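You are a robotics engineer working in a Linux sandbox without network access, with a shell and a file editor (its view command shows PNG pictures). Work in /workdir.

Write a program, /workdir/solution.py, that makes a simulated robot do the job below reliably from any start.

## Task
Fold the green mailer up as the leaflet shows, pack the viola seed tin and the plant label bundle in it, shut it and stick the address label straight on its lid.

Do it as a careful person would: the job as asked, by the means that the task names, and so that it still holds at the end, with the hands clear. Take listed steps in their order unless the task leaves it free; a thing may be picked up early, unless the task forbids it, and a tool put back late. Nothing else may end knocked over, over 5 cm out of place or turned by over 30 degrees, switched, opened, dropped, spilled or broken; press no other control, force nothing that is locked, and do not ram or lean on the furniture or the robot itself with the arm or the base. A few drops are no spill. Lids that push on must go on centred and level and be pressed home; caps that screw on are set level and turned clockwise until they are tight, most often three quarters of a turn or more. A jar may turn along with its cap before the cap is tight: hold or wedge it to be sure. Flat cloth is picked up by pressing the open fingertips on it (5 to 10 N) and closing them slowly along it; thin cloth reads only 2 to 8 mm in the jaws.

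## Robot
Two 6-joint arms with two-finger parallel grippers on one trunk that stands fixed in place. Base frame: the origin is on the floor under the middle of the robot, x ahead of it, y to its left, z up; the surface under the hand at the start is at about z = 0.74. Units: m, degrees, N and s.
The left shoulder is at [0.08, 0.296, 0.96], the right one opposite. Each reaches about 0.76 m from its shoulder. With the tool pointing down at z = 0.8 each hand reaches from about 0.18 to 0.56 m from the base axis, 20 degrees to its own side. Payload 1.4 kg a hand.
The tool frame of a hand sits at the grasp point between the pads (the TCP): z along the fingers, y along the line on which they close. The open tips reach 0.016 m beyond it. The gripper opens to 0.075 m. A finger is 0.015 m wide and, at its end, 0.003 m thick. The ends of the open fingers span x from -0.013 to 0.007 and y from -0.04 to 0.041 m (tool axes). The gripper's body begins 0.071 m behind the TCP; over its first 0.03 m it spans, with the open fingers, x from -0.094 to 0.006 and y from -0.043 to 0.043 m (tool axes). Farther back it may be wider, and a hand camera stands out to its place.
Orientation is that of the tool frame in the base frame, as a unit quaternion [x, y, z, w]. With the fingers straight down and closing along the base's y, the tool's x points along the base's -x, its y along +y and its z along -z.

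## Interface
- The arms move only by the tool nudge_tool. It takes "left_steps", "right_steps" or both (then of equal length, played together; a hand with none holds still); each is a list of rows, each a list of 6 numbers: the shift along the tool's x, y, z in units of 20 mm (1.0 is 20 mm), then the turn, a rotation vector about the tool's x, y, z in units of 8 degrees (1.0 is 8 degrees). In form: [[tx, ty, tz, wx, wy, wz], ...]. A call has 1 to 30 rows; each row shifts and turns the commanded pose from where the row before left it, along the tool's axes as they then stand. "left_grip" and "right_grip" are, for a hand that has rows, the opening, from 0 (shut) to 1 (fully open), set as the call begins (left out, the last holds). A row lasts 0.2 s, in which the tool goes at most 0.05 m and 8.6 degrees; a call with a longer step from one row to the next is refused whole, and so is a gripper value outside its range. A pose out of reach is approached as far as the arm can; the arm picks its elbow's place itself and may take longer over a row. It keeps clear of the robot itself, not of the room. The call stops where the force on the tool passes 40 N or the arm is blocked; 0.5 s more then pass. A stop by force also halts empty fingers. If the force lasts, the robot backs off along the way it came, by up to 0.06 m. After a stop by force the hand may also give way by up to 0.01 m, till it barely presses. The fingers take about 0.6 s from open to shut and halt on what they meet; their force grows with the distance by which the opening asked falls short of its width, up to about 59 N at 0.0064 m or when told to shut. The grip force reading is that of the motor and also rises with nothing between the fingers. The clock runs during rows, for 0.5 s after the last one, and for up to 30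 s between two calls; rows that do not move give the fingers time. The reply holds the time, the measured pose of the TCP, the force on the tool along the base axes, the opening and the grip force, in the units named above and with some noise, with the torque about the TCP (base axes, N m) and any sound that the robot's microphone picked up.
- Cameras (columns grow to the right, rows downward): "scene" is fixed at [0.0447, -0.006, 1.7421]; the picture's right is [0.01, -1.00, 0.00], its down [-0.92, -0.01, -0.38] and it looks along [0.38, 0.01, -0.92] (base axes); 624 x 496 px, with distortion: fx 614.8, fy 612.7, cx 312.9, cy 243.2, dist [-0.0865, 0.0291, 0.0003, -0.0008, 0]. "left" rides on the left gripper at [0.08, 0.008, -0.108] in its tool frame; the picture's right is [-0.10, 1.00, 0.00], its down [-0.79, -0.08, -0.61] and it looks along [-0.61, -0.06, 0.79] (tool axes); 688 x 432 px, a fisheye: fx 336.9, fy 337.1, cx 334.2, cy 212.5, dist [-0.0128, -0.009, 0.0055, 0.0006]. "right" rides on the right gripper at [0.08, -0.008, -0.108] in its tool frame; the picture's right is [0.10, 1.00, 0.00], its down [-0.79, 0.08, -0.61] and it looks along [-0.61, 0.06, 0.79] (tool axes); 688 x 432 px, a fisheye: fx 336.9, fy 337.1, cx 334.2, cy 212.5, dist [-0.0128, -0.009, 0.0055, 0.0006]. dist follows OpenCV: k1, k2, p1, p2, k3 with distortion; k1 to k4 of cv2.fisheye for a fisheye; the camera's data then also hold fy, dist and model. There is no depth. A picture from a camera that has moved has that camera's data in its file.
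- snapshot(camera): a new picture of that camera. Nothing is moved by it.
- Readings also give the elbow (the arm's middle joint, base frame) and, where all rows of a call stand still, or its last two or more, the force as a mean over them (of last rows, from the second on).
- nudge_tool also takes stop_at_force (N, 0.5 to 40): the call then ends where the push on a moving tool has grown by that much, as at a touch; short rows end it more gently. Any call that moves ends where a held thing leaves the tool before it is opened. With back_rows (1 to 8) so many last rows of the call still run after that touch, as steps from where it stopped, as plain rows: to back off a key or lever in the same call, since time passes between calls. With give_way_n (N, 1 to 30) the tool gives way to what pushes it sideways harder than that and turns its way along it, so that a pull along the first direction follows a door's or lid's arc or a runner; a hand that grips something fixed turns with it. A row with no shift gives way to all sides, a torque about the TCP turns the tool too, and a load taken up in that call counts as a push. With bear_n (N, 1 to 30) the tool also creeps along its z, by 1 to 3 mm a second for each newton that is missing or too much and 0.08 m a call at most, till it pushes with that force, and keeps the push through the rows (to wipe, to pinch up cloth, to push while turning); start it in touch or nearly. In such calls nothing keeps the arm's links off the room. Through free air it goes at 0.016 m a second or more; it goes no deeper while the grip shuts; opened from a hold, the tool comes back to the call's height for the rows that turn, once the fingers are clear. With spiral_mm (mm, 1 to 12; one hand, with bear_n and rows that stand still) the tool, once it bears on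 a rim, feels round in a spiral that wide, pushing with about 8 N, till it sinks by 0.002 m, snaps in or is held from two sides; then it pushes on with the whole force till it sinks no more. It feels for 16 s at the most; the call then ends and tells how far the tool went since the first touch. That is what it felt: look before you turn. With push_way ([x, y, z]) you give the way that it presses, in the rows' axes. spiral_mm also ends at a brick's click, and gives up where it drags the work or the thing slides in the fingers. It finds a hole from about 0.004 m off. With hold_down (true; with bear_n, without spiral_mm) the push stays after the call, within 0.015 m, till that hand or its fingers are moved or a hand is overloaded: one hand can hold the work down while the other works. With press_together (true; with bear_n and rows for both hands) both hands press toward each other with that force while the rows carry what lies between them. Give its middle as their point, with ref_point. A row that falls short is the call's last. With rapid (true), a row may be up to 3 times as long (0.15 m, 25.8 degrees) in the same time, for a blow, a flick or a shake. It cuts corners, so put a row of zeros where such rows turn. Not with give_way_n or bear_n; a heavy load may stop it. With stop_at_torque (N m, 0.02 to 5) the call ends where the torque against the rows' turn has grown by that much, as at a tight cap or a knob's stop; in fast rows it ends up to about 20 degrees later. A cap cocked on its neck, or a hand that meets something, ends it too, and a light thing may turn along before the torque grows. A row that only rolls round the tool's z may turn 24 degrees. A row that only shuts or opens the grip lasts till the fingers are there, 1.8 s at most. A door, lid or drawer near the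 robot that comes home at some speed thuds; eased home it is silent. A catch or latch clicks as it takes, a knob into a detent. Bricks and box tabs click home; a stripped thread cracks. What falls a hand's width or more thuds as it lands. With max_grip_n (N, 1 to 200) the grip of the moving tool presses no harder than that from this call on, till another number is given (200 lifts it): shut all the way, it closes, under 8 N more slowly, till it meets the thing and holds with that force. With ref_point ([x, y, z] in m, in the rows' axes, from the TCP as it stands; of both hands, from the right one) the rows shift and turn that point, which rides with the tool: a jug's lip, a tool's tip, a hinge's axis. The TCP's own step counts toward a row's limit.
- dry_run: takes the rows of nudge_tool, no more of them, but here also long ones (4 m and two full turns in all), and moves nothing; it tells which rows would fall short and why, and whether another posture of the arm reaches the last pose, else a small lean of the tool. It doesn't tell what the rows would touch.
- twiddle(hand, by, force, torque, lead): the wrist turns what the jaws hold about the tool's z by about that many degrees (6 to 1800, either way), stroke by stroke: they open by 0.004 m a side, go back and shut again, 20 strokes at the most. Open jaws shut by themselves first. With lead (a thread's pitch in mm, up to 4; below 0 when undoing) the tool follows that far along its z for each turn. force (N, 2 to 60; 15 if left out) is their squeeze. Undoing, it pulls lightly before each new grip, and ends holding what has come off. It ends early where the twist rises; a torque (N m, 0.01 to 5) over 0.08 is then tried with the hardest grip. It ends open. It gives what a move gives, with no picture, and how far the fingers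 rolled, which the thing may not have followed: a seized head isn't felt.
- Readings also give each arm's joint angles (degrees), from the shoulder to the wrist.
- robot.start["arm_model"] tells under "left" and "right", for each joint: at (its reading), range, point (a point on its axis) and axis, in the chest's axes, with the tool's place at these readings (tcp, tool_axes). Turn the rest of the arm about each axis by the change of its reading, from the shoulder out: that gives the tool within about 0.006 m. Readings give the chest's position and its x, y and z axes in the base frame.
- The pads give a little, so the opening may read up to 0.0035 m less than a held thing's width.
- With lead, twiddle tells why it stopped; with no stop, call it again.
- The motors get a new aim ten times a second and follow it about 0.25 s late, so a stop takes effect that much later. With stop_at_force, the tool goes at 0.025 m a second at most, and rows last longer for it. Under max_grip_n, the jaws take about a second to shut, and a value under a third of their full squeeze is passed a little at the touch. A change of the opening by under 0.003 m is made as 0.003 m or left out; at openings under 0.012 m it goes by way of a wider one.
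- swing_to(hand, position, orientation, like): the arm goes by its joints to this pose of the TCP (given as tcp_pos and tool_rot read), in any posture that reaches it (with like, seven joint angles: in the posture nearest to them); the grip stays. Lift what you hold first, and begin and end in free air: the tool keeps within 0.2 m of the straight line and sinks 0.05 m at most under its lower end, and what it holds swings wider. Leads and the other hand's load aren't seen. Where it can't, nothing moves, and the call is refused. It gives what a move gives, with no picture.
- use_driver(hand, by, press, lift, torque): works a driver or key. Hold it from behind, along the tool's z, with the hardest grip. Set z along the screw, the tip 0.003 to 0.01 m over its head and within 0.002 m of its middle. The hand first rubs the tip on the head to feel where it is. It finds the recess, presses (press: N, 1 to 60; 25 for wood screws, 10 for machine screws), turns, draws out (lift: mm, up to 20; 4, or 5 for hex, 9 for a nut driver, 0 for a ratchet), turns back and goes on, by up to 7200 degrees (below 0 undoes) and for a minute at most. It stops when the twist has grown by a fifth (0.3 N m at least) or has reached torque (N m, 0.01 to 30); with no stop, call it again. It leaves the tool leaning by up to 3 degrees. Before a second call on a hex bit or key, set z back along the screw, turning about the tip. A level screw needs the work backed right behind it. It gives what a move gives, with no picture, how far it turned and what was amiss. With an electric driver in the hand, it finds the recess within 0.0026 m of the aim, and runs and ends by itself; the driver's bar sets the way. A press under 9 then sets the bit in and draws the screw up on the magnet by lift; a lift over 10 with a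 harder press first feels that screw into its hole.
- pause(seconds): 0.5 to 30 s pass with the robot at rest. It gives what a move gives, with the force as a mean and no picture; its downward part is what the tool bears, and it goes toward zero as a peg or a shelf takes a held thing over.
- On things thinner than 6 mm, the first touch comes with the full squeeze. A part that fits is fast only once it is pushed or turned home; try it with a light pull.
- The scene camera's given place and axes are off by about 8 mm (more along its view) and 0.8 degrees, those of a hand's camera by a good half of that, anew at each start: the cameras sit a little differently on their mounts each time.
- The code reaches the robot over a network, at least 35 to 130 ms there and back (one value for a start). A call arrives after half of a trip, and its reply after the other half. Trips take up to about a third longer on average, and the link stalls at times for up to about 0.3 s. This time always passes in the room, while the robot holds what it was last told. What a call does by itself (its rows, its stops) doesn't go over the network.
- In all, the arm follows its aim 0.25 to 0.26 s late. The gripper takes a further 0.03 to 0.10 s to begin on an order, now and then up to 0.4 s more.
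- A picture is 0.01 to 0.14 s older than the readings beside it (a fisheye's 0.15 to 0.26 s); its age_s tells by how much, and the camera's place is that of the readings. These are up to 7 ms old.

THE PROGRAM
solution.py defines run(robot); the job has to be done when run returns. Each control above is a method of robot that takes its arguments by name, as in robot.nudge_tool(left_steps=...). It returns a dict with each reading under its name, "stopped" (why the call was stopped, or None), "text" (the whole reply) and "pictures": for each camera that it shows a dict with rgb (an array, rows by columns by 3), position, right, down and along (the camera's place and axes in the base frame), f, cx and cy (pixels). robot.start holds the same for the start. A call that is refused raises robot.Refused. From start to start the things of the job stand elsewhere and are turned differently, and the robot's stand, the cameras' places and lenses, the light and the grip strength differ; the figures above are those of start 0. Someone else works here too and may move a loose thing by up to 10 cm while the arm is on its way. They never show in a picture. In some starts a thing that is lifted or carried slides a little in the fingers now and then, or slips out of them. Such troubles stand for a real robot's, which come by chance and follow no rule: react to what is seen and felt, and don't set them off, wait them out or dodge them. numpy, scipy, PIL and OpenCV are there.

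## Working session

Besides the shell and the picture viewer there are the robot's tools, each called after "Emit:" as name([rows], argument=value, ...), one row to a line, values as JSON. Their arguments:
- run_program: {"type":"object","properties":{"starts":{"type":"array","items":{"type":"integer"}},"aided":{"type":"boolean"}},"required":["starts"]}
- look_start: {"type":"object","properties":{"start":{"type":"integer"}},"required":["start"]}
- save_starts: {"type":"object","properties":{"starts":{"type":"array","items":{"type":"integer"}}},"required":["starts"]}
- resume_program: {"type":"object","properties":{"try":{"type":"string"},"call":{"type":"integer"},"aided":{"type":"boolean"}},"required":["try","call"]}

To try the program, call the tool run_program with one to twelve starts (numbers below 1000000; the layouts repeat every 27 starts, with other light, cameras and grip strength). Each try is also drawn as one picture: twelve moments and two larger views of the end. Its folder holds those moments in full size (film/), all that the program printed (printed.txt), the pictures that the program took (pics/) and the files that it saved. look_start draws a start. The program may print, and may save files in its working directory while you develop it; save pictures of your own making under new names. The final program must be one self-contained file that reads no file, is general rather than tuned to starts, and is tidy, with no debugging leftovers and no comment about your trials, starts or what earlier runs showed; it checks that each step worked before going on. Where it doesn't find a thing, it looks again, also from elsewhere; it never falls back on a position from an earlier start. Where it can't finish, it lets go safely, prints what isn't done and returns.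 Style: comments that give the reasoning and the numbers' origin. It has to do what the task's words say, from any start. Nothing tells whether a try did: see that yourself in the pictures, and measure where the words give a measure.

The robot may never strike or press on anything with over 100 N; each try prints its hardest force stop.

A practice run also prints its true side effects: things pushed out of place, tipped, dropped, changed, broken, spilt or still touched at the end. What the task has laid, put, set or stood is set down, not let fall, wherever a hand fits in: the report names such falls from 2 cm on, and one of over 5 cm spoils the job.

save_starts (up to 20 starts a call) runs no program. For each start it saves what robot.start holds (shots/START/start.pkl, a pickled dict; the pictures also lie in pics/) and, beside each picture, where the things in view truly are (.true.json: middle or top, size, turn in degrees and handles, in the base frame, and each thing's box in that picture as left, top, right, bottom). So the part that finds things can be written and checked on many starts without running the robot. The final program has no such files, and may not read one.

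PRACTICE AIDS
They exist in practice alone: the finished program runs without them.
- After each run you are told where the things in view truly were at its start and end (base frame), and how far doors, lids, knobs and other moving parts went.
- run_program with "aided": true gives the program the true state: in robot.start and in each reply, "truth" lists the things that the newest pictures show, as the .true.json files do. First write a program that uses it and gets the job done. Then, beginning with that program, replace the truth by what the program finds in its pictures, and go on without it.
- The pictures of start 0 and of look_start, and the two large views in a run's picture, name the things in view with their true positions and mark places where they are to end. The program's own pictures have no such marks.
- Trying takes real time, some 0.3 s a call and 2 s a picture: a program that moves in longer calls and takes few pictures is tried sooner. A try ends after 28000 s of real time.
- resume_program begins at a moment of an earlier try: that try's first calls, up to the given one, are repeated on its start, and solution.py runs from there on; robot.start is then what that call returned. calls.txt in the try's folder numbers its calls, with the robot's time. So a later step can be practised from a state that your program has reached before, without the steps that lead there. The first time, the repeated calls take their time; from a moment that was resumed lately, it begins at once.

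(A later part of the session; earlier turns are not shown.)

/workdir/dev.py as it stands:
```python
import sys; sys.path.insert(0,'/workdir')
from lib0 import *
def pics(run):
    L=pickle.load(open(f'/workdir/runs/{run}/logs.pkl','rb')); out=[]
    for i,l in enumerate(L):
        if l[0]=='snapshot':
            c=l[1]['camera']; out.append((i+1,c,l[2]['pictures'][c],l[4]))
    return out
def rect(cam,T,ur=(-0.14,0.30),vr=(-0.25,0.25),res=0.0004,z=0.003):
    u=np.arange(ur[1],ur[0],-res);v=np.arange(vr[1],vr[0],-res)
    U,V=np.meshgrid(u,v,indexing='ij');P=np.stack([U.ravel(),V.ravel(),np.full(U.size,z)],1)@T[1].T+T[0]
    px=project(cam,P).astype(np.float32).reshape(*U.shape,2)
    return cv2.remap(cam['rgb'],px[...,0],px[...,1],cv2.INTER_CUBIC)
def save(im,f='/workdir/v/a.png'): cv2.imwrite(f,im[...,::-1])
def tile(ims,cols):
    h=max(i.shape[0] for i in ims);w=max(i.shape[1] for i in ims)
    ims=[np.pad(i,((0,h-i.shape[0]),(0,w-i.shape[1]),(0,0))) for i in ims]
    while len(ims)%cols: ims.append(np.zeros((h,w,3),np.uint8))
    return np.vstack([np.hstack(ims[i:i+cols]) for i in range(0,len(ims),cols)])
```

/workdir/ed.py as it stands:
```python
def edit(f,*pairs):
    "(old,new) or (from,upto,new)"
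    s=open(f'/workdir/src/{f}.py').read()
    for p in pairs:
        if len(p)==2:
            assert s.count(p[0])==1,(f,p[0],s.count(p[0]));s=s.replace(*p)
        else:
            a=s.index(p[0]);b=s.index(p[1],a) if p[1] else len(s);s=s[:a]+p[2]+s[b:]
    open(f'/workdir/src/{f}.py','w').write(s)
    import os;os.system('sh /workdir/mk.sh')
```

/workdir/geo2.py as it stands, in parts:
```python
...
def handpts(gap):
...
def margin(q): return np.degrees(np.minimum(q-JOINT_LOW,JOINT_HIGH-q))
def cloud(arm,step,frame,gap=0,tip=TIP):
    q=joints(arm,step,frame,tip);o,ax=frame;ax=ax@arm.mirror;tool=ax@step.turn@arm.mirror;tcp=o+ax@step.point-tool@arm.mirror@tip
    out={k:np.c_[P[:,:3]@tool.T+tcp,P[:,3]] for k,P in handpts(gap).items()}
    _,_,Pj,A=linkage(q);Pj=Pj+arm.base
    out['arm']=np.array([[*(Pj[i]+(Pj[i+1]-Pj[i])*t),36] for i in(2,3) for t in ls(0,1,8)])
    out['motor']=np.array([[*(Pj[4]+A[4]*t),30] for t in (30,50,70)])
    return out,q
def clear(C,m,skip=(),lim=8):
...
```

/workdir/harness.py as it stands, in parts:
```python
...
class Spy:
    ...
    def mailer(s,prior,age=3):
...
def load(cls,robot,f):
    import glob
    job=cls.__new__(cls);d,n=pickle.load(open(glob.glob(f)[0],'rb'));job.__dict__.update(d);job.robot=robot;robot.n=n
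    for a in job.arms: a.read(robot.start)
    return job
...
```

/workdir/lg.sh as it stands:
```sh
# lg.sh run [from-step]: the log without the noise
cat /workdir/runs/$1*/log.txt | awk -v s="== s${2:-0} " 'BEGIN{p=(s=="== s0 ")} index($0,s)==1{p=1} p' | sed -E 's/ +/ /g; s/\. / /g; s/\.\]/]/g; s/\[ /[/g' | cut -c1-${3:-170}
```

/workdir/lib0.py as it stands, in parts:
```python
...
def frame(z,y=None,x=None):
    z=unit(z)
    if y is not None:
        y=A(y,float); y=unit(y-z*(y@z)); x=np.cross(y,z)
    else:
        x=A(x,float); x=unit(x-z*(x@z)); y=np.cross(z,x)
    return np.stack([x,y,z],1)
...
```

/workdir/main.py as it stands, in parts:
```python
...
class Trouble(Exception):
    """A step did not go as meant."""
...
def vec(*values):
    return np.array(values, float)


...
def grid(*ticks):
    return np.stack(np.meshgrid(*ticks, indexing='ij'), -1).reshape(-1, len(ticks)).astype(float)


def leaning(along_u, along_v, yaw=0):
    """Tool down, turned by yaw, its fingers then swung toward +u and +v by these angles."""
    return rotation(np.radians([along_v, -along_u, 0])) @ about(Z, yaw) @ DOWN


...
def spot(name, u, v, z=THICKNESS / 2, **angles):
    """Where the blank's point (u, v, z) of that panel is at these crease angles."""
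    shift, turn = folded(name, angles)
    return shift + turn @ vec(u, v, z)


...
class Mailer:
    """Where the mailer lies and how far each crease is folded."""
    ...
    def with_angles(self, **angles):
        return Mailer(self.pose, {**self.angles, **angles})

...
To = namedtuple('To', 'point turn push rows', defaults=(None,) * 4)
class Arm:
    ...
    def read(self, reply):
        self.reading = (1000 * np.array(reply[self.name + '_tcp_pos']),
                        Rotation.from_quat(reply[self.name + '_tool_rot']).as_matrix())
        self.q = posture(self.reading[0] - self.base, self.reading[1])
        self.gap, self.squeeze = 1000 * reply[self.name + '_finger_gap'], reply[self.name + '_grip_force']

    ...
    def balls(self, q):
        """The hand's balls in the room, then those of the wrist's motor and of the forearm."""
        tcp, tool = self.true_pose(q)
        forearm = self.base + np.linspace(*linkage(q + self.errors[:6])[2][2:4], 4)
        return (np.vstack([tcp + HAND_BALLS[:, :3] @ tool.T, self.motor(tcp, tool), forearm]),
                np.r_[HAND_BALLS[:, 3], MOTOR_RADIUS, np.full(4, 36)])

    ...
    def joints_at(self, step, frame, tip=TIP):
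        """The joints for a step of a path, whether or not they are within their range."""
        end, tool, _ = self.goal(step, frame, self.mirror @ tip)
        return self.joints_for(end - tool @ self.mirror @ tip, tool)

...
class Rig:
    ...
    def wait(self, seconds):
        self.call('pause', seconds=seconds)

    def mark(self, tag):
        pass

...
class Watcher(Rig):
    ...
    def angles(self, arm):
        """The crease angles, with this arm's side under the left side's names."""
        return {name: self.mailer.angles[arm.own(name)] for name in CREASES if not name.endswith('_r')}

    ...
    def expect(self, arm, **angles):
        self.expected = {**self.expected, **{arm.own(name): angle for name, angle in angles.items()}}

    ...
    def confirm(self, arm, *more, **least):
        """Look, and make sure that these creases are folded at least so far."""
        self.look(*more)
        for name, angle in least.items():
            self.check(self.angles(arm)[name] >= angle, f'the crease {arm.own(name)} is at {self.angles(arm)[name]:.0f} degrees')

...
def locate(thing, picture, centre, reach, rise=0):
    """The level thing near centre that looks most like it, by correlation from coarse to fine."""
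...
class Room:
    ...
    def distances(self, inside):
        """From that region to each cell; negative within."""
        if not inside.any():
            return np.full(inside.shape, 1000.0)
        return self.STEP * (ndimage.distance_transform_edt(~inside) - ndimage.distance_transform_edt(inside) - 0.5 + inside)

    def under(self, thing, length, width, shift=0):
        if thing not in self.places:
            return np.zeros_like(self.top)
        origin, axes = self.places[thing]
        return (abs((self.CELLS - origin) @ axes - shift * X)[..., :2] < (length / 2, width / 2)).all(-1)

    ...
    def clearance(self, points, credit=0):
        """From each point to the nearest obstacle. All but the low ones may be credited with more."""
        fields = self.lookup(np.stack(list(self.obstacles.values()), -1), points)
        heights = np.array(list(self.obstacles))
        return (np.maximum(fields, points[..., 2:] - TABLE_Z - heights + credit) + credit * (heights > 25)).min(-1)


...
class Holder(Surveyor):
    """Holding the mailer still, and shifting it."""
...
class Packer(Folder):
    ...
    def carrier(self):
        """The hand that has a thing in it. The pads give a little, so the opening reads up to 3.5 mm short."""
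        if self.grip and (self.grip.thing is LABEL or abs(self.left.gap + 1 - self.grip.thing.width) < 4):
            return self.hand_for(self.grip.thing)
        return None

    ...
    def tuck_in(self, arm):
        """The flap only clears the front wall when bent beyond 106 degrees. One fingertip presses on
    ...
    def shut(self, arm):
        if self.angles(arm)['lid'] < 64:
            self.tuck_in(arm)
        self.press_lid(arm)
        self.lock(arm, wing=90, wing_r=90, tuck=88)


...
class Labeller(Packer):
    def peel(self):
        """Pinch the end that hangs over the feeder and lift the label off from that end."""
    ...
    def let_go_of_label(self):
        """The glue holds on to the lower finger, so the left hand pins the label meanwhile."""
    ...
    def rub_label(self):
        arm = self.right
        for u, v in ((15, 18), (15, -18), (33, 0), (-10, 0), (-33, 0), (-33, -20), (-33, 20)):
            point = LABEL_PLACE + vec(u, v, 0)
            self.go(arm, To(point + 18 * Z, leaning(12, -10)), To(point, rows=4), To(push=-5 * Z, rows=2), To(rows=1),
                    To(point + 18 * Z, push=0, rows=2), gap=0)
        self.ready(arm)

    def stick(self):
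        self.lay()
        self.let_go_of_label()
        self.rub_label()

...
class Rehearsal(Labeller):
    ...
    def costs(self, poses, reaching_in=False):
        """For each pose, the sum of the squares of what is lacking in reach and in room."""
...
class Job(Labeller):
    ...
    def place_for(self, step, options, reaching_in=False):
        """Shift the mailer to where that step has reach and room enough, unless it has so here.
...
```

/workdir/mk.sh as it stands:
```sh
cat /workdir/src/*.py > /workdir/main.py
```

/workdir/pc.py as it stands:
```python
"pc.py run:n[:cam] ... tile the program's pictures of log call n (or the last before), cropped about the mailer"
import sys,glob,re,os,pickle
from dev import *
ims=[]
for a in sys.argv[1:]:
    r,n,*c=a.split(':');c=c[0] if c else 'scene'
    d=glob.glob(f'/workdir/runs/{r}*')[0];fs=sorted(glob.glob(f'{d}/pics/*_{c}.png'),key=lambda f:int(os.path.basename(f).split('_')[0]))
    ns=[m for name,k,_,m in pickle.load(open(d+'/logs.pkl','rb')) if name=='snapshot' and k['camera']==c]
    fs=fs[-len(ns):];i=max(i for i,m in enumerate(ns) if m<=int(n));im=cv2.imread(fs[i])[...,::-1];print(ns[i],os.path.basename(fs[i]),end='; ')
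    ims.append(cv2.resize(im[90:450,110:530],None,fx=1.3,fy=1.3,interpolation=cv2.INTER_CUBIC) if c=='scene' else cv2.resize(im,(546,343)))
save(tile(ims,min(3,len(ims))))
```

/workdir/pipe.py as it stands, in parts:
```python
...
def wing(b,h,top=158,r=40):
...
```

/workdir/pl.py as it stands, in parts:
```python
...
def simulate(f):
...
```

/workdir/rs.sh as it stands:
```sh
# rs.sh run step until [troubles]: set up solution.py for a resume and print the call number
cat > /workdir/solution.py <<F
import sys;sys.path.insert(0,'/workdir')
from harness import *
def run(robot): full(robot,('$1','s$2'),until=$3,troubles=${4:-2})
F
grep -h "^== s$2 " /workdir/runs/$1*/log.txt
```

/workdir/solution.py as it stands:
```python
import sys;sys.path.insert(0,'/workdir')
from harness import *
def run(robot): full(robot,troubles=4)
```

View /workdir/v/a.png

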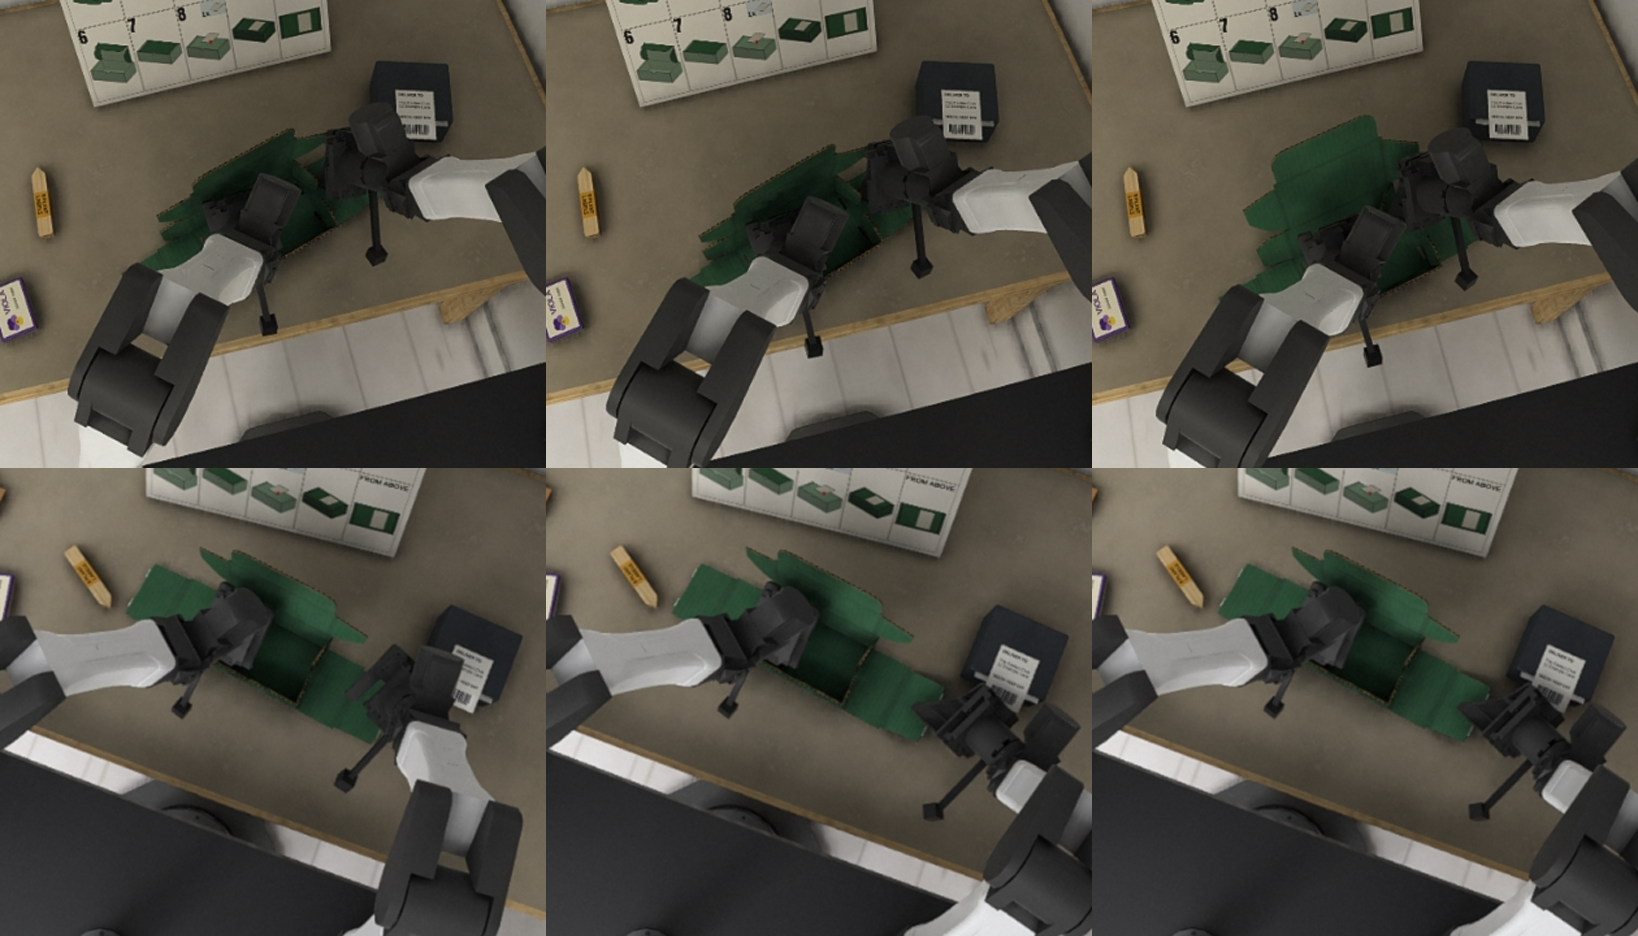

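```bash
cd /workdir && cat geo2.py | head -50
```

```text
"dev: clearance and reach of key poses, with the program's own kinematics"
import sys;sys.path.insert(0,'/workdir')
from main import *
import pickle
np.set_printoptions(suppress=True,linewidth=200,precision=1)
S18=pickle.load(open('/workdir/shots/18/start.pkl','rb'));ARM={h:Arm(h,S18) for h in('left','right')};LA,RA=ARM.values()
ls=np.linspace
def handpts(gap):
    F=[]
    for d in ls(0,87,15):
        th=np.interp(d,[0,20,40,60,70,87],[3,7,12,20,23,23])
        for sg in(1,-1):
            for x in ls(5,-10-65*d/87,2+int(d/10)):
                for t in(0,th): F.append([x,sg*(gap/2+t),16-d,0])
    F=np.array(F);out={'tip':F[F[:,2]>0],'finger':F[F[:,2]<=0]}
    out['body']=np.c_[grid(ls(-94,6,9),ls(-45,45,9),[-71,-86,-101,-115]),np.zeros(324)]
    out['wrist']=np.array([[-44,0,z,32] for z in(-130,-150,-170,-190)],float)
    out['cam']=np.array([[88,0,-118,25]]+[[x,0,-120,7] for x in(10,25,40,55)],float)
    return out
def pdist(P,poly):
    a=np.array(poly,float);d=np.roll(a,-1,0)-a
    t=np.clip(((P[:,None,:2]-a)*d).sum(2)/(d*d).sum(1),0,1);e=np.linalg.norm(P[:,None,:2]-a-t[...,None]*d,axis=2).min(1)
    c=d[:,0]*(P[:,None,1]-a[:,1])-d[:,1]*(P[:,None,0]-a[:,0]);e[(c>=0).all(1)|(c<=0).all(1)]=0
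    return np.hypot(e,P[:,2]-1.4)-1.4
def joints(arm,step,frame,tip=TIP):
    o,ax=frame;ax=ax@arm.mirror;tool=ax@step.turn@arm.mirror
    return arm.joints_for(o+ax@step.point-tool@arm.mirror@tip,tool)
def margin(q): return np.degrees(np.minimum(q-JOINT_LOW,JOINT_HIGH-q))
def cloud(arm,step,frame,gap=0,tip=TIP):
    q=joints(arm,step,frame,tip);o,ax=frame;ax=ax@arm.mirror;tool=ax@step.turn@arm.mirror;tcp=o+ax@step.point-tool@arm.mirror@tip
    out={k:np.c_[P[:,:3]@tool.T+tcp,P[:,3]] for k,P in handpts(gap).items()}
    _,_,Pj,A=linkage(q);Pj=Pj+arm.base
    out['arm']=np.array([[*(Pj[i]+(Pj[i+1]-Pj[i])*t),36] for i in(2,3) for t in ls(0,1,8)])
    out['motor']=np.array([[*(Pj[4]+A[4]*t),30] for t in (30,50,70)])
    return out,q
def clear(C,m,skip=(),lim=8):
    res=[]
    for i,n in enumerate(NAMES):
        t,R=m.shifts[i],m.turns[i]
        if R[2,2]>0.999 and abs(t[2]-740)<0.5: continue
        for k,P in C.items():
            if (k,n) in skip or n in skip: continue
            d=(pdist((P[:,:3]-t)@R,PANELS[n].outline)-P[:,3]).min()
            if d<lim: res.append((round(float(d)),k,n))
    for k,P in C.items():
        d=(P[:,2]-P[:,3]).min()-743
        if k not in('tip','finger') and d<lim: res.append((round(float(d)),k,'table'))
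    return sorted(res)
def between(C,D):
    from scipy.spatial.distance import cdist
```

```bash
cd /workdir && sed -n 50,70p geo2.py; cat > g23.py <<'E'
from geo2 import *
from scipy.spatial import KDTree
m0=Mailer((410,0,0),dict(front=80,back=86,front_ear=90))
HP=handpts(0)
hold=To(vec(8,33,3),leaning(34,-6));H,_=cloud(RA,hold,m0.frame,41);Hall=np.vstack(list(H.values()));T=KDTree(Hall[:,:3])
def test(turn,angles=(-15,10,35,60,85,110,135,155,168)):
    worst={};mq=99;oth=999
    for a in angles:
        an=dict(back=84,back_ear=a);st=To(spot('back_ear',78.5,124,-5-7*(a<0),**an),turn)
        C,q=cloud(LA,st,m0.frame);m=m0.with_angles(**an)
        for d,k,n in clear(C,m,skip=[('tip','back_ear'),('finger','back_ear'),('tip','back')],lim=30):
            key=(k,n)
            if d<worst.get(key,(99,))[0]: worst[key]=(d,a)
        mq=min(mq,margin(q).min());P=np.vstack(list(C.values()));d,i=T.query(P[:,:3]);oth=min(oth,(d-P[:,3]-Hall[i,3]).min())
    return sorted((v,k) for k,v in worst.items())[:4],round(mq),round(oth)
print(test(leaning(38,-25)))
res=[]
for lu,lv,yaw in grid((20,30,38,46),(-40,-25,-10),(-90,-60,-30,0,30,60,90)):
    w,mq,oth=test(leaning(lu,lv,yaw));res.append((min(w[0][0][0],mq,oth),lu,lv,yaw,w[:3],mq,oth))
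for r in sorted(res,key=lambda r:-r[0])[:14]: print(r)
E
python3 g23.py
```

```text
    from scipy.spatial.distance import cdist
    a=np.vstack(list(C.values()));b=np.vstack(list(D.values()))
    return (cdist(a[:,:3],b[:,:3])-a[:,3,None]-b[None,:,3]).min()
def body(C):
    P=np.vstack([v for k,v in C.items() if k!='arm'])
    return (np.hypot(np.maximum(P[:,0]-150,0),np.maximum(P[:,2]-880,0))-P[:,3]).min()
def report(tag,arm,step,m,gap=0,tip=TIP,other=None,skip=(),lim=8):
    C,q=cloud(arm,step,m.frame,gap,tip);mg=margin(q)
    print(tag,f'IK {mg.min():.0f}(j{mg.argmin()}) body {body(C):.0f}','' if other is None else f'other {between(C,other):.0f}',' '.join(f'{k}/{n}:{d}' for d,k,n in clear(C,m,skip,lim)))
    return C
def both(**a): return {**a,**{k+'_r':v for k,v in a.items() if k+'_r' in PANELS}}
TRAY=both(front=88,back=88,front_ear=90,back_ear=90,outer=90,top=82,inner=98,lid=4)
([((0, -15), ('finger', 'wing')), ((0, 168), ('body', 'wing')), ((6, 110), ('finger', 'front_ear')), ((8, 168), ('body', 'lid'))], 37, 48)
(4, np.float64(30.0), np.float64(-40.0), np.float64(60.0), [((4, 168), ('finger', 'back')), ((6, 168), ('body', 'wing')), ((7, 135), ('finger', 'front_ear'))], 29, 52)
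(3, np.float64(46.0), np.float64(-40.0), np.float64(30.0), [((3, 135), ('finger', 'front_ear')), ((8, 168), ('body', 'wing')), ((10, 168), ('finger', 'back'))], 23, 64)
(2, np.float64(38.0), np.float64(-40.0), np.float64(60.0), [((2, 155), ('finger', 'front_ear')), ((7, 168), ('finger', 'back')), ((14, -15), ('body', 'table'))], 27, 45)
(1, np.float64(20.0), np.float64(-40.0), np.float64(90.0), [((4, 168), ('body', 'wing')), ((9, 168), ('finger', 'back')), ((11, -15), ('body', 'table'))], 1, 54)
(1, np.float64(20.0), np.float64(-25.0), np.float64(90.0), [((4, 168), ('body', 'wing')), ((11, 168), ('body', 'lid')), ((11, 168), ('finger', 'back'))], 1, 15)
(1, np.float64(38.0), np.float64(-40.0), np.float64(-90.0), [((1, 155), ('body', 'front_ear')), ((2, 135), ('finger', 'front_ear')), ((6, -15), ('finger', 'wing'))], 27, 30)
(1, np.float64(38.0), np.float64(-25.0), np.float64(-90.0), [((1, -15), ('finger', 'wing')), ((2, 155), ('finger', 'front_ear')), ((3, 168), ('body', 'front_ear'))], 33, 7)
(1, np.float64(38.0), np.float64(-25.0), np.float64(60.0), [((1, 135), ('finger', 'front_ear')), ((6, 168), ('body', 'front_ear')), ((10, 168), ('finger', 'back'))], 30, 13)
(1, np.float64(46.0), np.float64(-40.0), np.float64(0.0), [((1, -15), ('cam', 'table')), ((4, 110), ('finger', 'front_ear')), ((9, 168), ('finger', 'back'))], 26, 66)
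(1, np.float64(46.0), np.float64(-25.0), np.float64(0.0), [((1, -15), ('finger', 'wing')), ((2, 135), ('finger', 'front_ear')), ((3, -15), ('body', 'wing'))], 31, 46)
(0, np.float64(20.0), np.float64(-40.0), np.float64(60.0), [((0, 168), ('body', 'wing')), ((0, 168), ('finger', 'back')), ((7, 168), ('finger', 'wing'))], 32, 58)
(0, np.float64(30.0), np.float64(-40.0), np.float64(-90.0), [((0, -15), ('finger', 'wing')), ((1, -15), ('body', 'wing')), ((7, 135), ('finger', 'front_ear'))], 33, 35)
(0, np.float64(30.0), np.float64(-25.0), np.float64(60.0), [((0, 168), ('body', 'wing')), ((6, 135), ('finger', 'front_ear')), ((7, 168), ('finger', 'back'))], 30, 19)
(0, np.float64(30.0), np.float64(-25.0), np.float64(90.0), [((7, 110), ('finger', 'front_ear')), ((9, 168), ('body', 'front_ear')), ((13, 168), ('finger', 'back'))], 0, 16)
```

```bash
cd /workdir && cat > g24.py <<'E'
from geo2 import *
from scipy.spatial import KDTree
m0=Mailer((410,0,0),dict(front=80,back=88,front_ear=90,lid=2))
hold=To(vec(8,33,3),leaning(34,-6));H,_=cloud(RA,hold,m0.frame,41);Hall=np.vstack(list(H.values()));T=KDTree(Hall[:,:3])
def test(turn,angles=(-15,10,35,60,85,110,135,155,168)):
    rows={k:[] for k in('wing','front_ear','table','other')}
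    for a in angles:
        an=dict(back=82,back_ear=a);st=To(spot('back_ear',78.5,124,-5-7*(a<0),**an),turn)
        C,q=cloud(LA,st,m0.frame);m=m0.with_angles(back_ear=a);c=clear(C,m,lim=60)
        for k in('wing','front_ear','table'): rows[k].append(min([d for d,_,n in c if n==k]+[60]))
        P=np.vstack(list(C.values()));d,i=T.query(P[:,:3]);rows['other'].append(round((d-P[:,3]-Hall[i,3]).min()))
    return rows
for l in((38,-25,0),(38,-30,30),(34,-35,45),(38,-35,45),(34,-35,60),(32,-30,70),(40,-38,25)):
    print(l,*[f'{k[:5]} {v}'.replace(',','') for k,v in test(leaning(*l)).items()])
E
python3 g24.py
```

```text
(38, -25, 0) wing [-1 2 9 14 15 11 3 -1 -1] front [44 50 41 28 14 8 10 16 19] table [35 37 40 41 42 42 42 40 39] other [110 114 111 103 90 75 61 53 48]
(38, -30, 30) wing [5 22 28 28 22 11 3 -1 -1] front [22 34 41 33 19 10 7 7 10] table [44 47 49 50 51 52 51 50 49] other [102 111 111 106 97 84 69 58 52]
(34, -35, 45) wing [8 26 34 36 32 22 9 3 1] front [38 46 50 36 22 12 7 7 10] table [42 45 47 49 50 50 49 48 47] other [102 109 107 100 90 76 61 50 44]
(38, -35, 45) wing [13 31 39 42 37 28 14 2 1] front [30 39 44 35 21 11 5 5 7] table [38 41 43 45 46 46 45 44 43] other [99 106 105 99 89 76 61 50 43]
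(34, -35, 60) wing [12 26 36 40 38 30 18 6 1] front [48 55 49 35 21 10 4 5 7] table [26 29 31 33 34 34 33 32 31] other [95 101 99 92 81 67 53 43 38]
(32, -30, 70) wing [12 19 28 35 36 30 19 9 3] front [59 60 48 34 20 8 5 10 8] table [29 32 34 36 37 37 36 35 34] other [81 87 86 80 69 56 42 32 27]
(40, -38, 25) wing [16 33 37 33 28 19 4 0 1] front [33 44 49 34 20 11 8 11 14] table [32 35 37 39 40 40 39 38 37] other [120 130 125 115 101 86 73 66 65]
```

```bash
cd /workdir && python3 - <<'E'
import pickle,glob,numpy as np
for d in sorted(glob.glob('runs/10[34]_start*')):
    try: L=pickle.load(open(d+'/logs.pkl','rb'))
    except Exception: continue
    g=np.array([1000*r['right_finger_gap'] for n,k,r,_ in L if 'right_finger_gap' in r]);g=g[g<1]
    print(d[-11:],dict(zip(*map(np.ndarray.tolist,np.unique(g.round(1),return_counts=True)))))
E
cat pl.py | head -30
```

```text
/103_start0 {0.0: 101, 0.2: 7}
/103_start1 {0.0: 58, 0.4: 7}
/103_start3 {0.0: 123, 0.4: 7}
/103_start4 {0.0: 70, 0.4: 7}
/103_start5 {0.0: 80, 0.3: 7}
/103_start6 {0.0: 79, 0.5: 7}
104_start10 {0.0: 186, 0.3: 7}
104_start11 {0.0: 99, 0.3: 7}
104_start12 {0.0: 64}
104_start14 {0.0: 150}
104_start17 {0.0: 116}
/104_start2 {0.0: 64}
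/104_start7 {0.0: 60}
/104_start8 {0.0: 48}
/104_start9 {0.0: 94}
"offline planner test from the s1 checkpoints: pl.py run..."
from harness import *
import glob
from multiprocessing import Pool
class Off(Job):
    def notice(s,*a): pass
    def planned(s,n,pose,x):
        if n is None: s.out.append('>'+','.join(f'{v:.0f}' for v in pose))
        else: n.costs(pose[None],x);s.last=lacks(n,0)
    def ways_to_shift(s):
        def w(f): return lambda job,*a: f(job,*a) if isinstance(job,Rehearsal) else setattr(job,'mailer',Mailer(a[-1],job.mailer.angles))
        return [(w(f),*r) for f,*r in super().ways_to_shift()]
def simulate(f):
    j=Off.__new__(Off);j.__dict__.update(pickle.load(open(f,'rb'))[0]);j.out=[];t=time.time();p0=j.mailer.pose.round()
    for i in range(1,15):
        title,step,opts=j.steps()[i];kw={}
        if step is Job.pack: step,opts,kw=Packer.stow,[(opts[0][0],10)],dict(reaching_in=True)
        elif step is Job.label: step=Labeller.stick
        j.out.append(f'|{i}');args=j.place_for(step,opts,**kw)
        j.out.append((args[0].name[0].upper() if len(opts)>1 else '')+(f'({j.last})' if j.last else ''))
        r=Rehearsal(j,step,*args);j.mailer=Mailer(j.mailer.pose,r.mailer.angles);j.locked=r.locked
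        if step is Packer.stow:
            j.room.times_bare+=2*j.room.under(args[0],170,120);del j.room.places[args[0]]
    return f"{f.split('/')[-2][9:]} {p0} {''.join(j.out)} {time.time()-t:.0f}s"
if __name__=='__main__':
    print('\n'.join(Pool(2).map(simulate,[f for r in sys.argv[1:] for f in sorted(glob.glob(f'/workdir/runs/{r}*/s1.ck'))],1)))
```

```bash
cd /workdir && python3 - <<'E'
from ed import edit
edit('8_pack',("        self.go(arm, To(self.at(arm) + vec(-3, 0, 8), push=0, rows=3), gap=55, still=1)","    def shut(self, arm):",
'''        # Let go now, the lid would spring up again. So the rear finger stays on it while the hand
        # turns upright, which lifts the front finger out, and then presses it home.
        self.go(arm, on_lid(77, leaning(34, -10, -90), 3)._replace(rows=2), on_lid(77, leaning(-4, -10, -90), 4),
                tip=vec(3, 17, 16), gap=34, still=1)
        self.mark('upright')
        self.press_home(arm, leaning(-4, -10, -90), vec(3, 17, 16))

    def press_home(self, arm, turn, tip):
        """The flap's friction on the front wall then keeps the lid shut."""
        self.expect(arm, lid=91, tuck=88)
        self.go(arm, on_lid(90, turn, 5)._replace(rows=5), on_lid(90, turn, 10)._replace(rows=3), tip=tip, still=1)
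        self.mark('pressed')
        self.wait(15)
        self.go(arm, on_lid(90, turn), on_lid(90, turn, off=60), READY, tip=tip)
        self.confirm(arm, lid=86)

    def press_lid(self, arm):
        lid, turn = self.angles(arm)['lid'] + self.angles(arm)['back'] - 90, leaning(8, -5)
        self.go(arm, on_lid(lid, turn, off=50), on_lid(lid, turn, off=8), gap=0)
        self.press_home(arm, turn, TIP)

'''),
("""            self.tuck_in(arm)
        self.press_lid(arm)
""","""            self.tuck_in(arm)
        else:
            self.press_lid(arm)
"""),
("""        self.expect(arm, lid=74, tuck=101)
""",""),
("""

class Packer(Folder):""","""

def on_lid(lid, turn, force=0, off=0):
    return To(spot('lid', TUCK_U - 29, 10, -off, back=90, lid=lid), turn, -force * Z)


class Packer(Folder):"""))
edit('7_fold',("""        u, turn, farthest, force = (78.5, leaning(38, -25), 168, 2.5) if wall == 'back' else (-78.5, leaning(0, -22), 152, 2)
""","""        # At the back, the lean keeps the hand's body from getting behind the lid's wing.
        u, turn, farthest, force = (78.5, leaning(38, -35, 25), 168, 2.5) if wall == 'back' else (-78.5, leaning(0, -22), 152, 2)
"""),
("""        finished = [(Holder.slide, arm)""","""        if self.mailer.angles['lid'] > 80:
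            return [(Holder.drag, vec(0, 62, 61), lean) for lean in (0, 18)]
        finished = [(Holder.slide, arm)"""))
edit('3_arm',("HAND_BALLS = np.array([[-65, 0, -95, 42], [-20, 0, -95, 42], [-44, 0, -160, 33], [88, 0, -118, 25]])",
"HAND_BALLS = np.array([[x, y, -93, 32] for x in (-70, -18) for y in (-20, 20)] + [[-44, 0, -155, 35], [88, 0, -118, 25]])"))
edit('6_survey',("""        feeder = self.distances(self.under(LABEL, 130, 122, 37))  # it stands behind and under the label
""","""        # The feeder stands behind and under the label, which sticks to whatever brushes it.
        feeder = self.distances(self.under(LABEL, 130, 122, 37) | self.under(LABEL, LABEL.length + 16, LABEL.width + 16))
"""))
edit('A_job',("""        card, elbow_room = np.vstack(self.card), 55 * reaching_in
""","""        if len(poses) > 600:  # in batches, to spare memory
            return np.concatenate([self.costs(part, reaching_in) for part in np.array_split(poses, 20)])
        card, elbow_room = np.vstack(self.card), 55 * reaching_in
"""),
("""                    self.go(arm, To(rows=2), To(point - 70 * turn[:, 2] + 10 * Z), stride=12,
                            gap=None if arm is self.carrier() else min(OPEN, arm.gap + 14))
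""","""                    ways = [To(point - back * turn[:, 2] + up * Z) for back, up in ((70, 10), (50, 40), (30, 70))]
                    self.go(arm, To(rows=2), max(ways, key=lambda way: min(15, self.room_at(arm, way))), stride=12,
                            gap=None if arm is self.carrier() else min(OPEN, arm.gap + 14))
"""),
("""    def withdraw(self):""","""    def room_at(self, arm, step):
        centres, radii = arm.balls(arm.joints_at(step, self.mailer.frame))
        return (self.room.clearance(centres) - radii).min()

    def withdraw(self):"""))
edit('9_label',("    def stick(self):",None,'''    def stick(self):
        if LABEL in self.loose:
            self.lay()
            self.let_go_of_label()
        self.rub_label()

    def inspect(self):
        """The label has to show on the lid, wholly within it and straight, and the lid has to be shut."""
        self.confirm(self.right, lid=86)
        origin, axes = self.mailer.frame
        seen = max((locate(LABEL, picture, origin + axes @ MIRROR @ LABEL_PLACE, 40, LABEL_PLACE[2] - LABEL.height)
                    for picture in self.pictures), key=lambda sighting: sighting.score)
        self.mark(f'score {seen.score:.2f} {(seen.frame[0] - origin) @ axes} {np.degrees(np.arcsin(seen.frame[1][:, 0] @ axes[:, 1])):.1f}')
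        if seen.score < 0.6:
            self.loose.append(LABEL)
            raise Trouble('the label does not show on the lid')
        u, v, _ = (seen.frame[0] - origin) @ axes
        askew = np.degrees(np.arcsin(abs(seen.frame[1][:, 0] @ axes[:, 1])))
        if askew > 5 or abs(u) > 11 or abs(v) > WING_V - LABEL.width / 2:
            print(f'Not as it should be: the label is {askew:.0f} degrees askew and {abs(u):.0f} mm off the middle line.')

    def label(self):
        if LABEL in self.loose and not self.carrier():
            self.place_for(Labeller.stick, [()])
            self.peel()
        self.stick()
        self.inspect()


'''),
("""        self.grip = None
        self.go(self.right, To(start - 35""","""        self.grip, self.loose = None, []
        self.go(self.right, To(start - 35"""),
("""        self.mark('over')
""","""        self.mark('over')
        self.picture('left'), self.picture('right')
"""))
E
/usr/bin/time -v python3 pl.py 104_start13 2>&1 | grep -E "start|Maximum res|rror"; sh rs.sh 104_start2 13 14
```

```text
== s13 shut the lid call 514 clock 972.7
```

```bash
cd /workdir && python3 - <<'E'
import sys,resource,time
sys.argv=['x']
exec(open('pl.py').read().split("if __name__")[0])
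print(resource.getrusage(0).ru_maxrss//1024)
for s in(13,15,16): print(simulate(f'/workdir/runs/104_start{s}/s1.ck'),resource.getrusage(0).ru_maxrss//1024)
E
```

```text
93
13 [360. 183.  -5.] |1>380,45,12L|2>410,30,-8R|3>390,15,4R|4|5|6>430,0,-4R|7|8|9|10R|11>400,0,8|12>390,0,-4|13>370,-30,-8R|14>410,0,-4 26s 396
15 [368. 145. -21.] |1>310,120,4L|2>400,120,-8R|3>380,-45,-8L|4(card=2 Rchest=2)|5(card=2)|6>410,105,-20>430,105,-12R|7(Lj3=2)|8|9>370,45,4|10L|11|12>380,0,-8|13>370,-45,-4R|14>390,30,0 25s 420
16 [238.  49.   9.] |1>290,-15,8L|2>370,15,0R(Rj5=3)|3L(Lchest=2)|4>370,45,20|5>390,0,-4|6>360,75,16R(Lchest=7 Rj3=4 Rroom=7)|7>400,-30,0|8|9|10R|11>370,0,16|12>390,0,-4|13>370,45,0L|14(Rchest=2) 28s 420
```

Emit:
resume_program(try="104_start2", call=514, aided=true)

```text
start 2: the program ran to its end; ended at 1084 s after 55 calls; force stops 1, the hardest at 40 N; side effects: none; picture: runs/105_start2/film.png
truly, at the start (base frame, m): green mailer middle [0.365, -0.032, 0.741], turned -77.0 degrees; viola seed tin middle [0.429, 0.368, 0.748], turned -160.0 degrees; green mailer inside top [0.369, -0.031, 0.743], turned -77.0 degrees; plant label bundle middle [0.458, 0.235, 0.748], turned 170.0 degrees; address label middle [0.461, -0.362, 0.815], turned -71.0 degrees; green mailer right front ear middle [0.311, -0.161, 0.741], turned to -0.0 degrees (shut 90.0, open 0.0); green mailer front wall middle [0.284, -0.051, 0.741], turned to 0.0 degrees (shut 90.0, open 0.0); green mailer right outer wall middle [0.394, -0.152, 0.741], turned to -0.0 degrees (shut 90.0, open 0.0); green mailer right wall top middle [0.402, -0.185, 0.741], turned to 0.0 degrees (shut 90.0, open 0.0); green mailer right inner wall middle [0.409, -0.218, 0.741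], turned to 0.0 degrees (shut 90.0, open 0.0); green mailer right back ear middle [0.472, -0.123, 0.741], turned to 0.0 degrees (shut 90.0, open 0.0); green mailer back wall middle [0.447, -0.012, 0.741], turned to -0.0 degrees (shut 90.0, open 0.0); green mailer left inner wall middle [0.321, 0.154, 0.741], turned to 0.0 degrees (shut 90.0, open 0.0); green mailer left wall top middle [0.329, 0.122, 0.741], turned to 0.0 degrees (shut 90.0, open 0.0); green mailer left front ear middle [0.259, 0.06, 0.741], turned to -0.0 degrees (shut 90.0, open 0.0); green mailer left outer wall middle [0.337, 0.089, 0.741], turned to -0.0 degrees (shut 90.0, open 0.0)
truly, at the end (base frame, m): address label middle [0.378, -0.016, 0.802], turned -93.0 degrees; green mailer right wall top middle [0.375, -0.082, 0.802], turned to 91.6 degrees (shut 90.0, open 0.0); green mailer left wall top middle [0.383, 0.098, 0.803], turned to 81.0 degrees (shut 90.0, open 0.0); green mailer right outer wall middle [0.375, -0.085, 0.772], turned to 89.6 degrees (shut 90.0, open 0.0); green mailer left outer wall middle [0.383, 0.102, 0.772], turned to 89.6 degrees (shut 90.0, open 0.0); green mailer right inner wall middle [0.375, -0.078, 0.772], turned to 87.7 degrees (shut 90.0, open 0.0); green mailer right lid wing middle [0.377, -0.072, 0.778], turned to 95.5 degrees (shut 90.0, open 0.0); green mailer left inner wall middle [0.383, 0.095, 0.774], turned to 98.2 degrees (shut 90.0, open 0.0); green mailer left lid wing middle [0.384, 0.091, 0.778], turned to 89.0 degrees (shut 90.0, open 0.0); green mailer lid middle [0.379, 0.008, 0.8], turned to 91.3 degrees (shut 90.0, open 0.0); green mailer tuck flap middle [0.328, 0.01, 0.771], turned to 88.2 degrees (shut 90.0, open 0.0); green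 mailer front wall middle [0.325, 0.011, 0.772], turned to 89.3 degrees (shut 90.0, open 0.0); green mailer back wall middle [0.432, 0.006, 0.772], turned to 91.1 degrees (shut 90.0, open 0.0); label feeder middle [0.499, -0.349, 0.777], turned -71.0 degrees; pink blotter middle [0.323, 0.535, 0.751], turned -91.0 degrees; cover card middle [0.408, 0.535, 0.751], turned -89.0 degrees
truly, parts that move: green mailer right front ear turns from 90 (shut) to 0 (open) degrees: -0 at the start, -27.9 to 155.6 on the way, 89.5 at the end; green mailer front wall turns from 90 (shut) to 0 (open) degrees: 0 at the start, 0 to 146.8 on the way, 89.3 at the end; green mailer right outer wall turns from 90 (shut) to 0 (open) degrees: -0 at the start, -3.8 to 90.5 on the way, 89.6 at the end; green mailer right wall top turns from 90 (shut) to 0 (open) degrees: 0 at the start, 0 to 98.9 on the way, 91.6 at the end; green mailer right inner wall turns from 90 (shut) to 0 (open) degrees: 0 at the start, -0.2 to 113.8 on the way, 87.7 at the end; green mailer right back ear turns from 90 (shut) to 0 (open) degrees: 0 at the start, -25.5 to 164.5 on the way, 89.5 at the end; green mailer back wall turns from 90 (shut) to 0 (open) degrees: -0 at the start, -0 to 93.7 on the way, 91.1 at the end; green mailer left inner wall turns from 90 (shut) to 0 (open) degrees: 0 at the start, -0.1 to 110.9 on the way, 98.2 at the end
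The mailer is folded, packed, shut and labelled.
```

```bash
cd /workdir && sh lg.sh 105_start2; n=$(grep " over " runs/105_start2/log.txt | cut -d' ' -f1); python3 pc.py 105_start2:$n 105_start2:$((n+1)):left 105_start2:$((n+2)):right 105_start2:999 105_start2:999:left 105_start2:999:right 2>&1 | tail -3
```

```text
== s13 shut the lid call 514 clock 0
 plan [390 1 -3] Rj2=2
517 press l=6 rwt=92 tf=125 llw=88 riw=88 | d [-1 -0] 0 R[31 9 142][-10 5 -19]g40.0
519 43 fw=89 l=22 tf=122 | d [-4 0] 0 R[-1 7 126][12 3 3]g40.1
 ! 520 stopped in row 4 (right hand): the held thing left the tool; the commanded pose is now the measured one
522 fork l=30 tf=138 | d [-9 1] 0 R[-8 5 120][9 1 7]g26.6
524 60 l=52 tf=136 | d [-9 1] 0 R[-26 5 100][-1 1 3]g26.6
526 in l=75 tf=132 | d [-9 1] 0 R[-37 6 72][-7 1 -3]g26.8
528 upright l=78 tf=100 | d [-9 2] -1 R[-43 7 78][-7 2 -5]g34.5
530 pressed l=91 tf=88 | d [-10 2] -1 R[-47 5 61][-8 0 -6]g33.5
535 LOOK [383 4 -4] fw=92 tf=94 llw=93 rwt=82 riw=98 ERR tf=94(88)
== s14 stick on the label call 535 clock 1013.4
540 pinched fw=89 rwt=92 tf=88 llw=89 riw=88 | d [-2 -0] 0 R[75 373 84][5 -5 7]g0.6
543 over | d [-2 -0] 0 R[-18 17 114][-3 -2 -1]g0.6
547 touch | d [-2 -0] 0 R[-18 18 101][-4 -1 -2]g0.6
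549 down | d [-4 -1] 0 R[-32 18 67][-3 -1 2]g0.6
552 pinned | d [-4 -1] 0 L[13 -13 66][2 2 5]g0.0 R[-32 18 66][-4 -1 1]g0.6
555 out | d [-4 -1] 0 L[13 -13 66][2 2 5]g0.0 R[-65 19 70][-4 0 0]g12.5
568 LOOK [382 3 -4] l=88 llw=93 rlw=90 rwt=82 riw=98 ex 0.75
569 score 0.83 [-0.6 -24 -14 ] -0.0 rlw=96 l=91 rwt=92 llw=89 riw=88 | d [-3 0] 0 
543 597_scene.png; 544 598_left.png; 545 599_right.png; 569 623_scene.png; 567 621_left.png; 568 622_right.png; 
```

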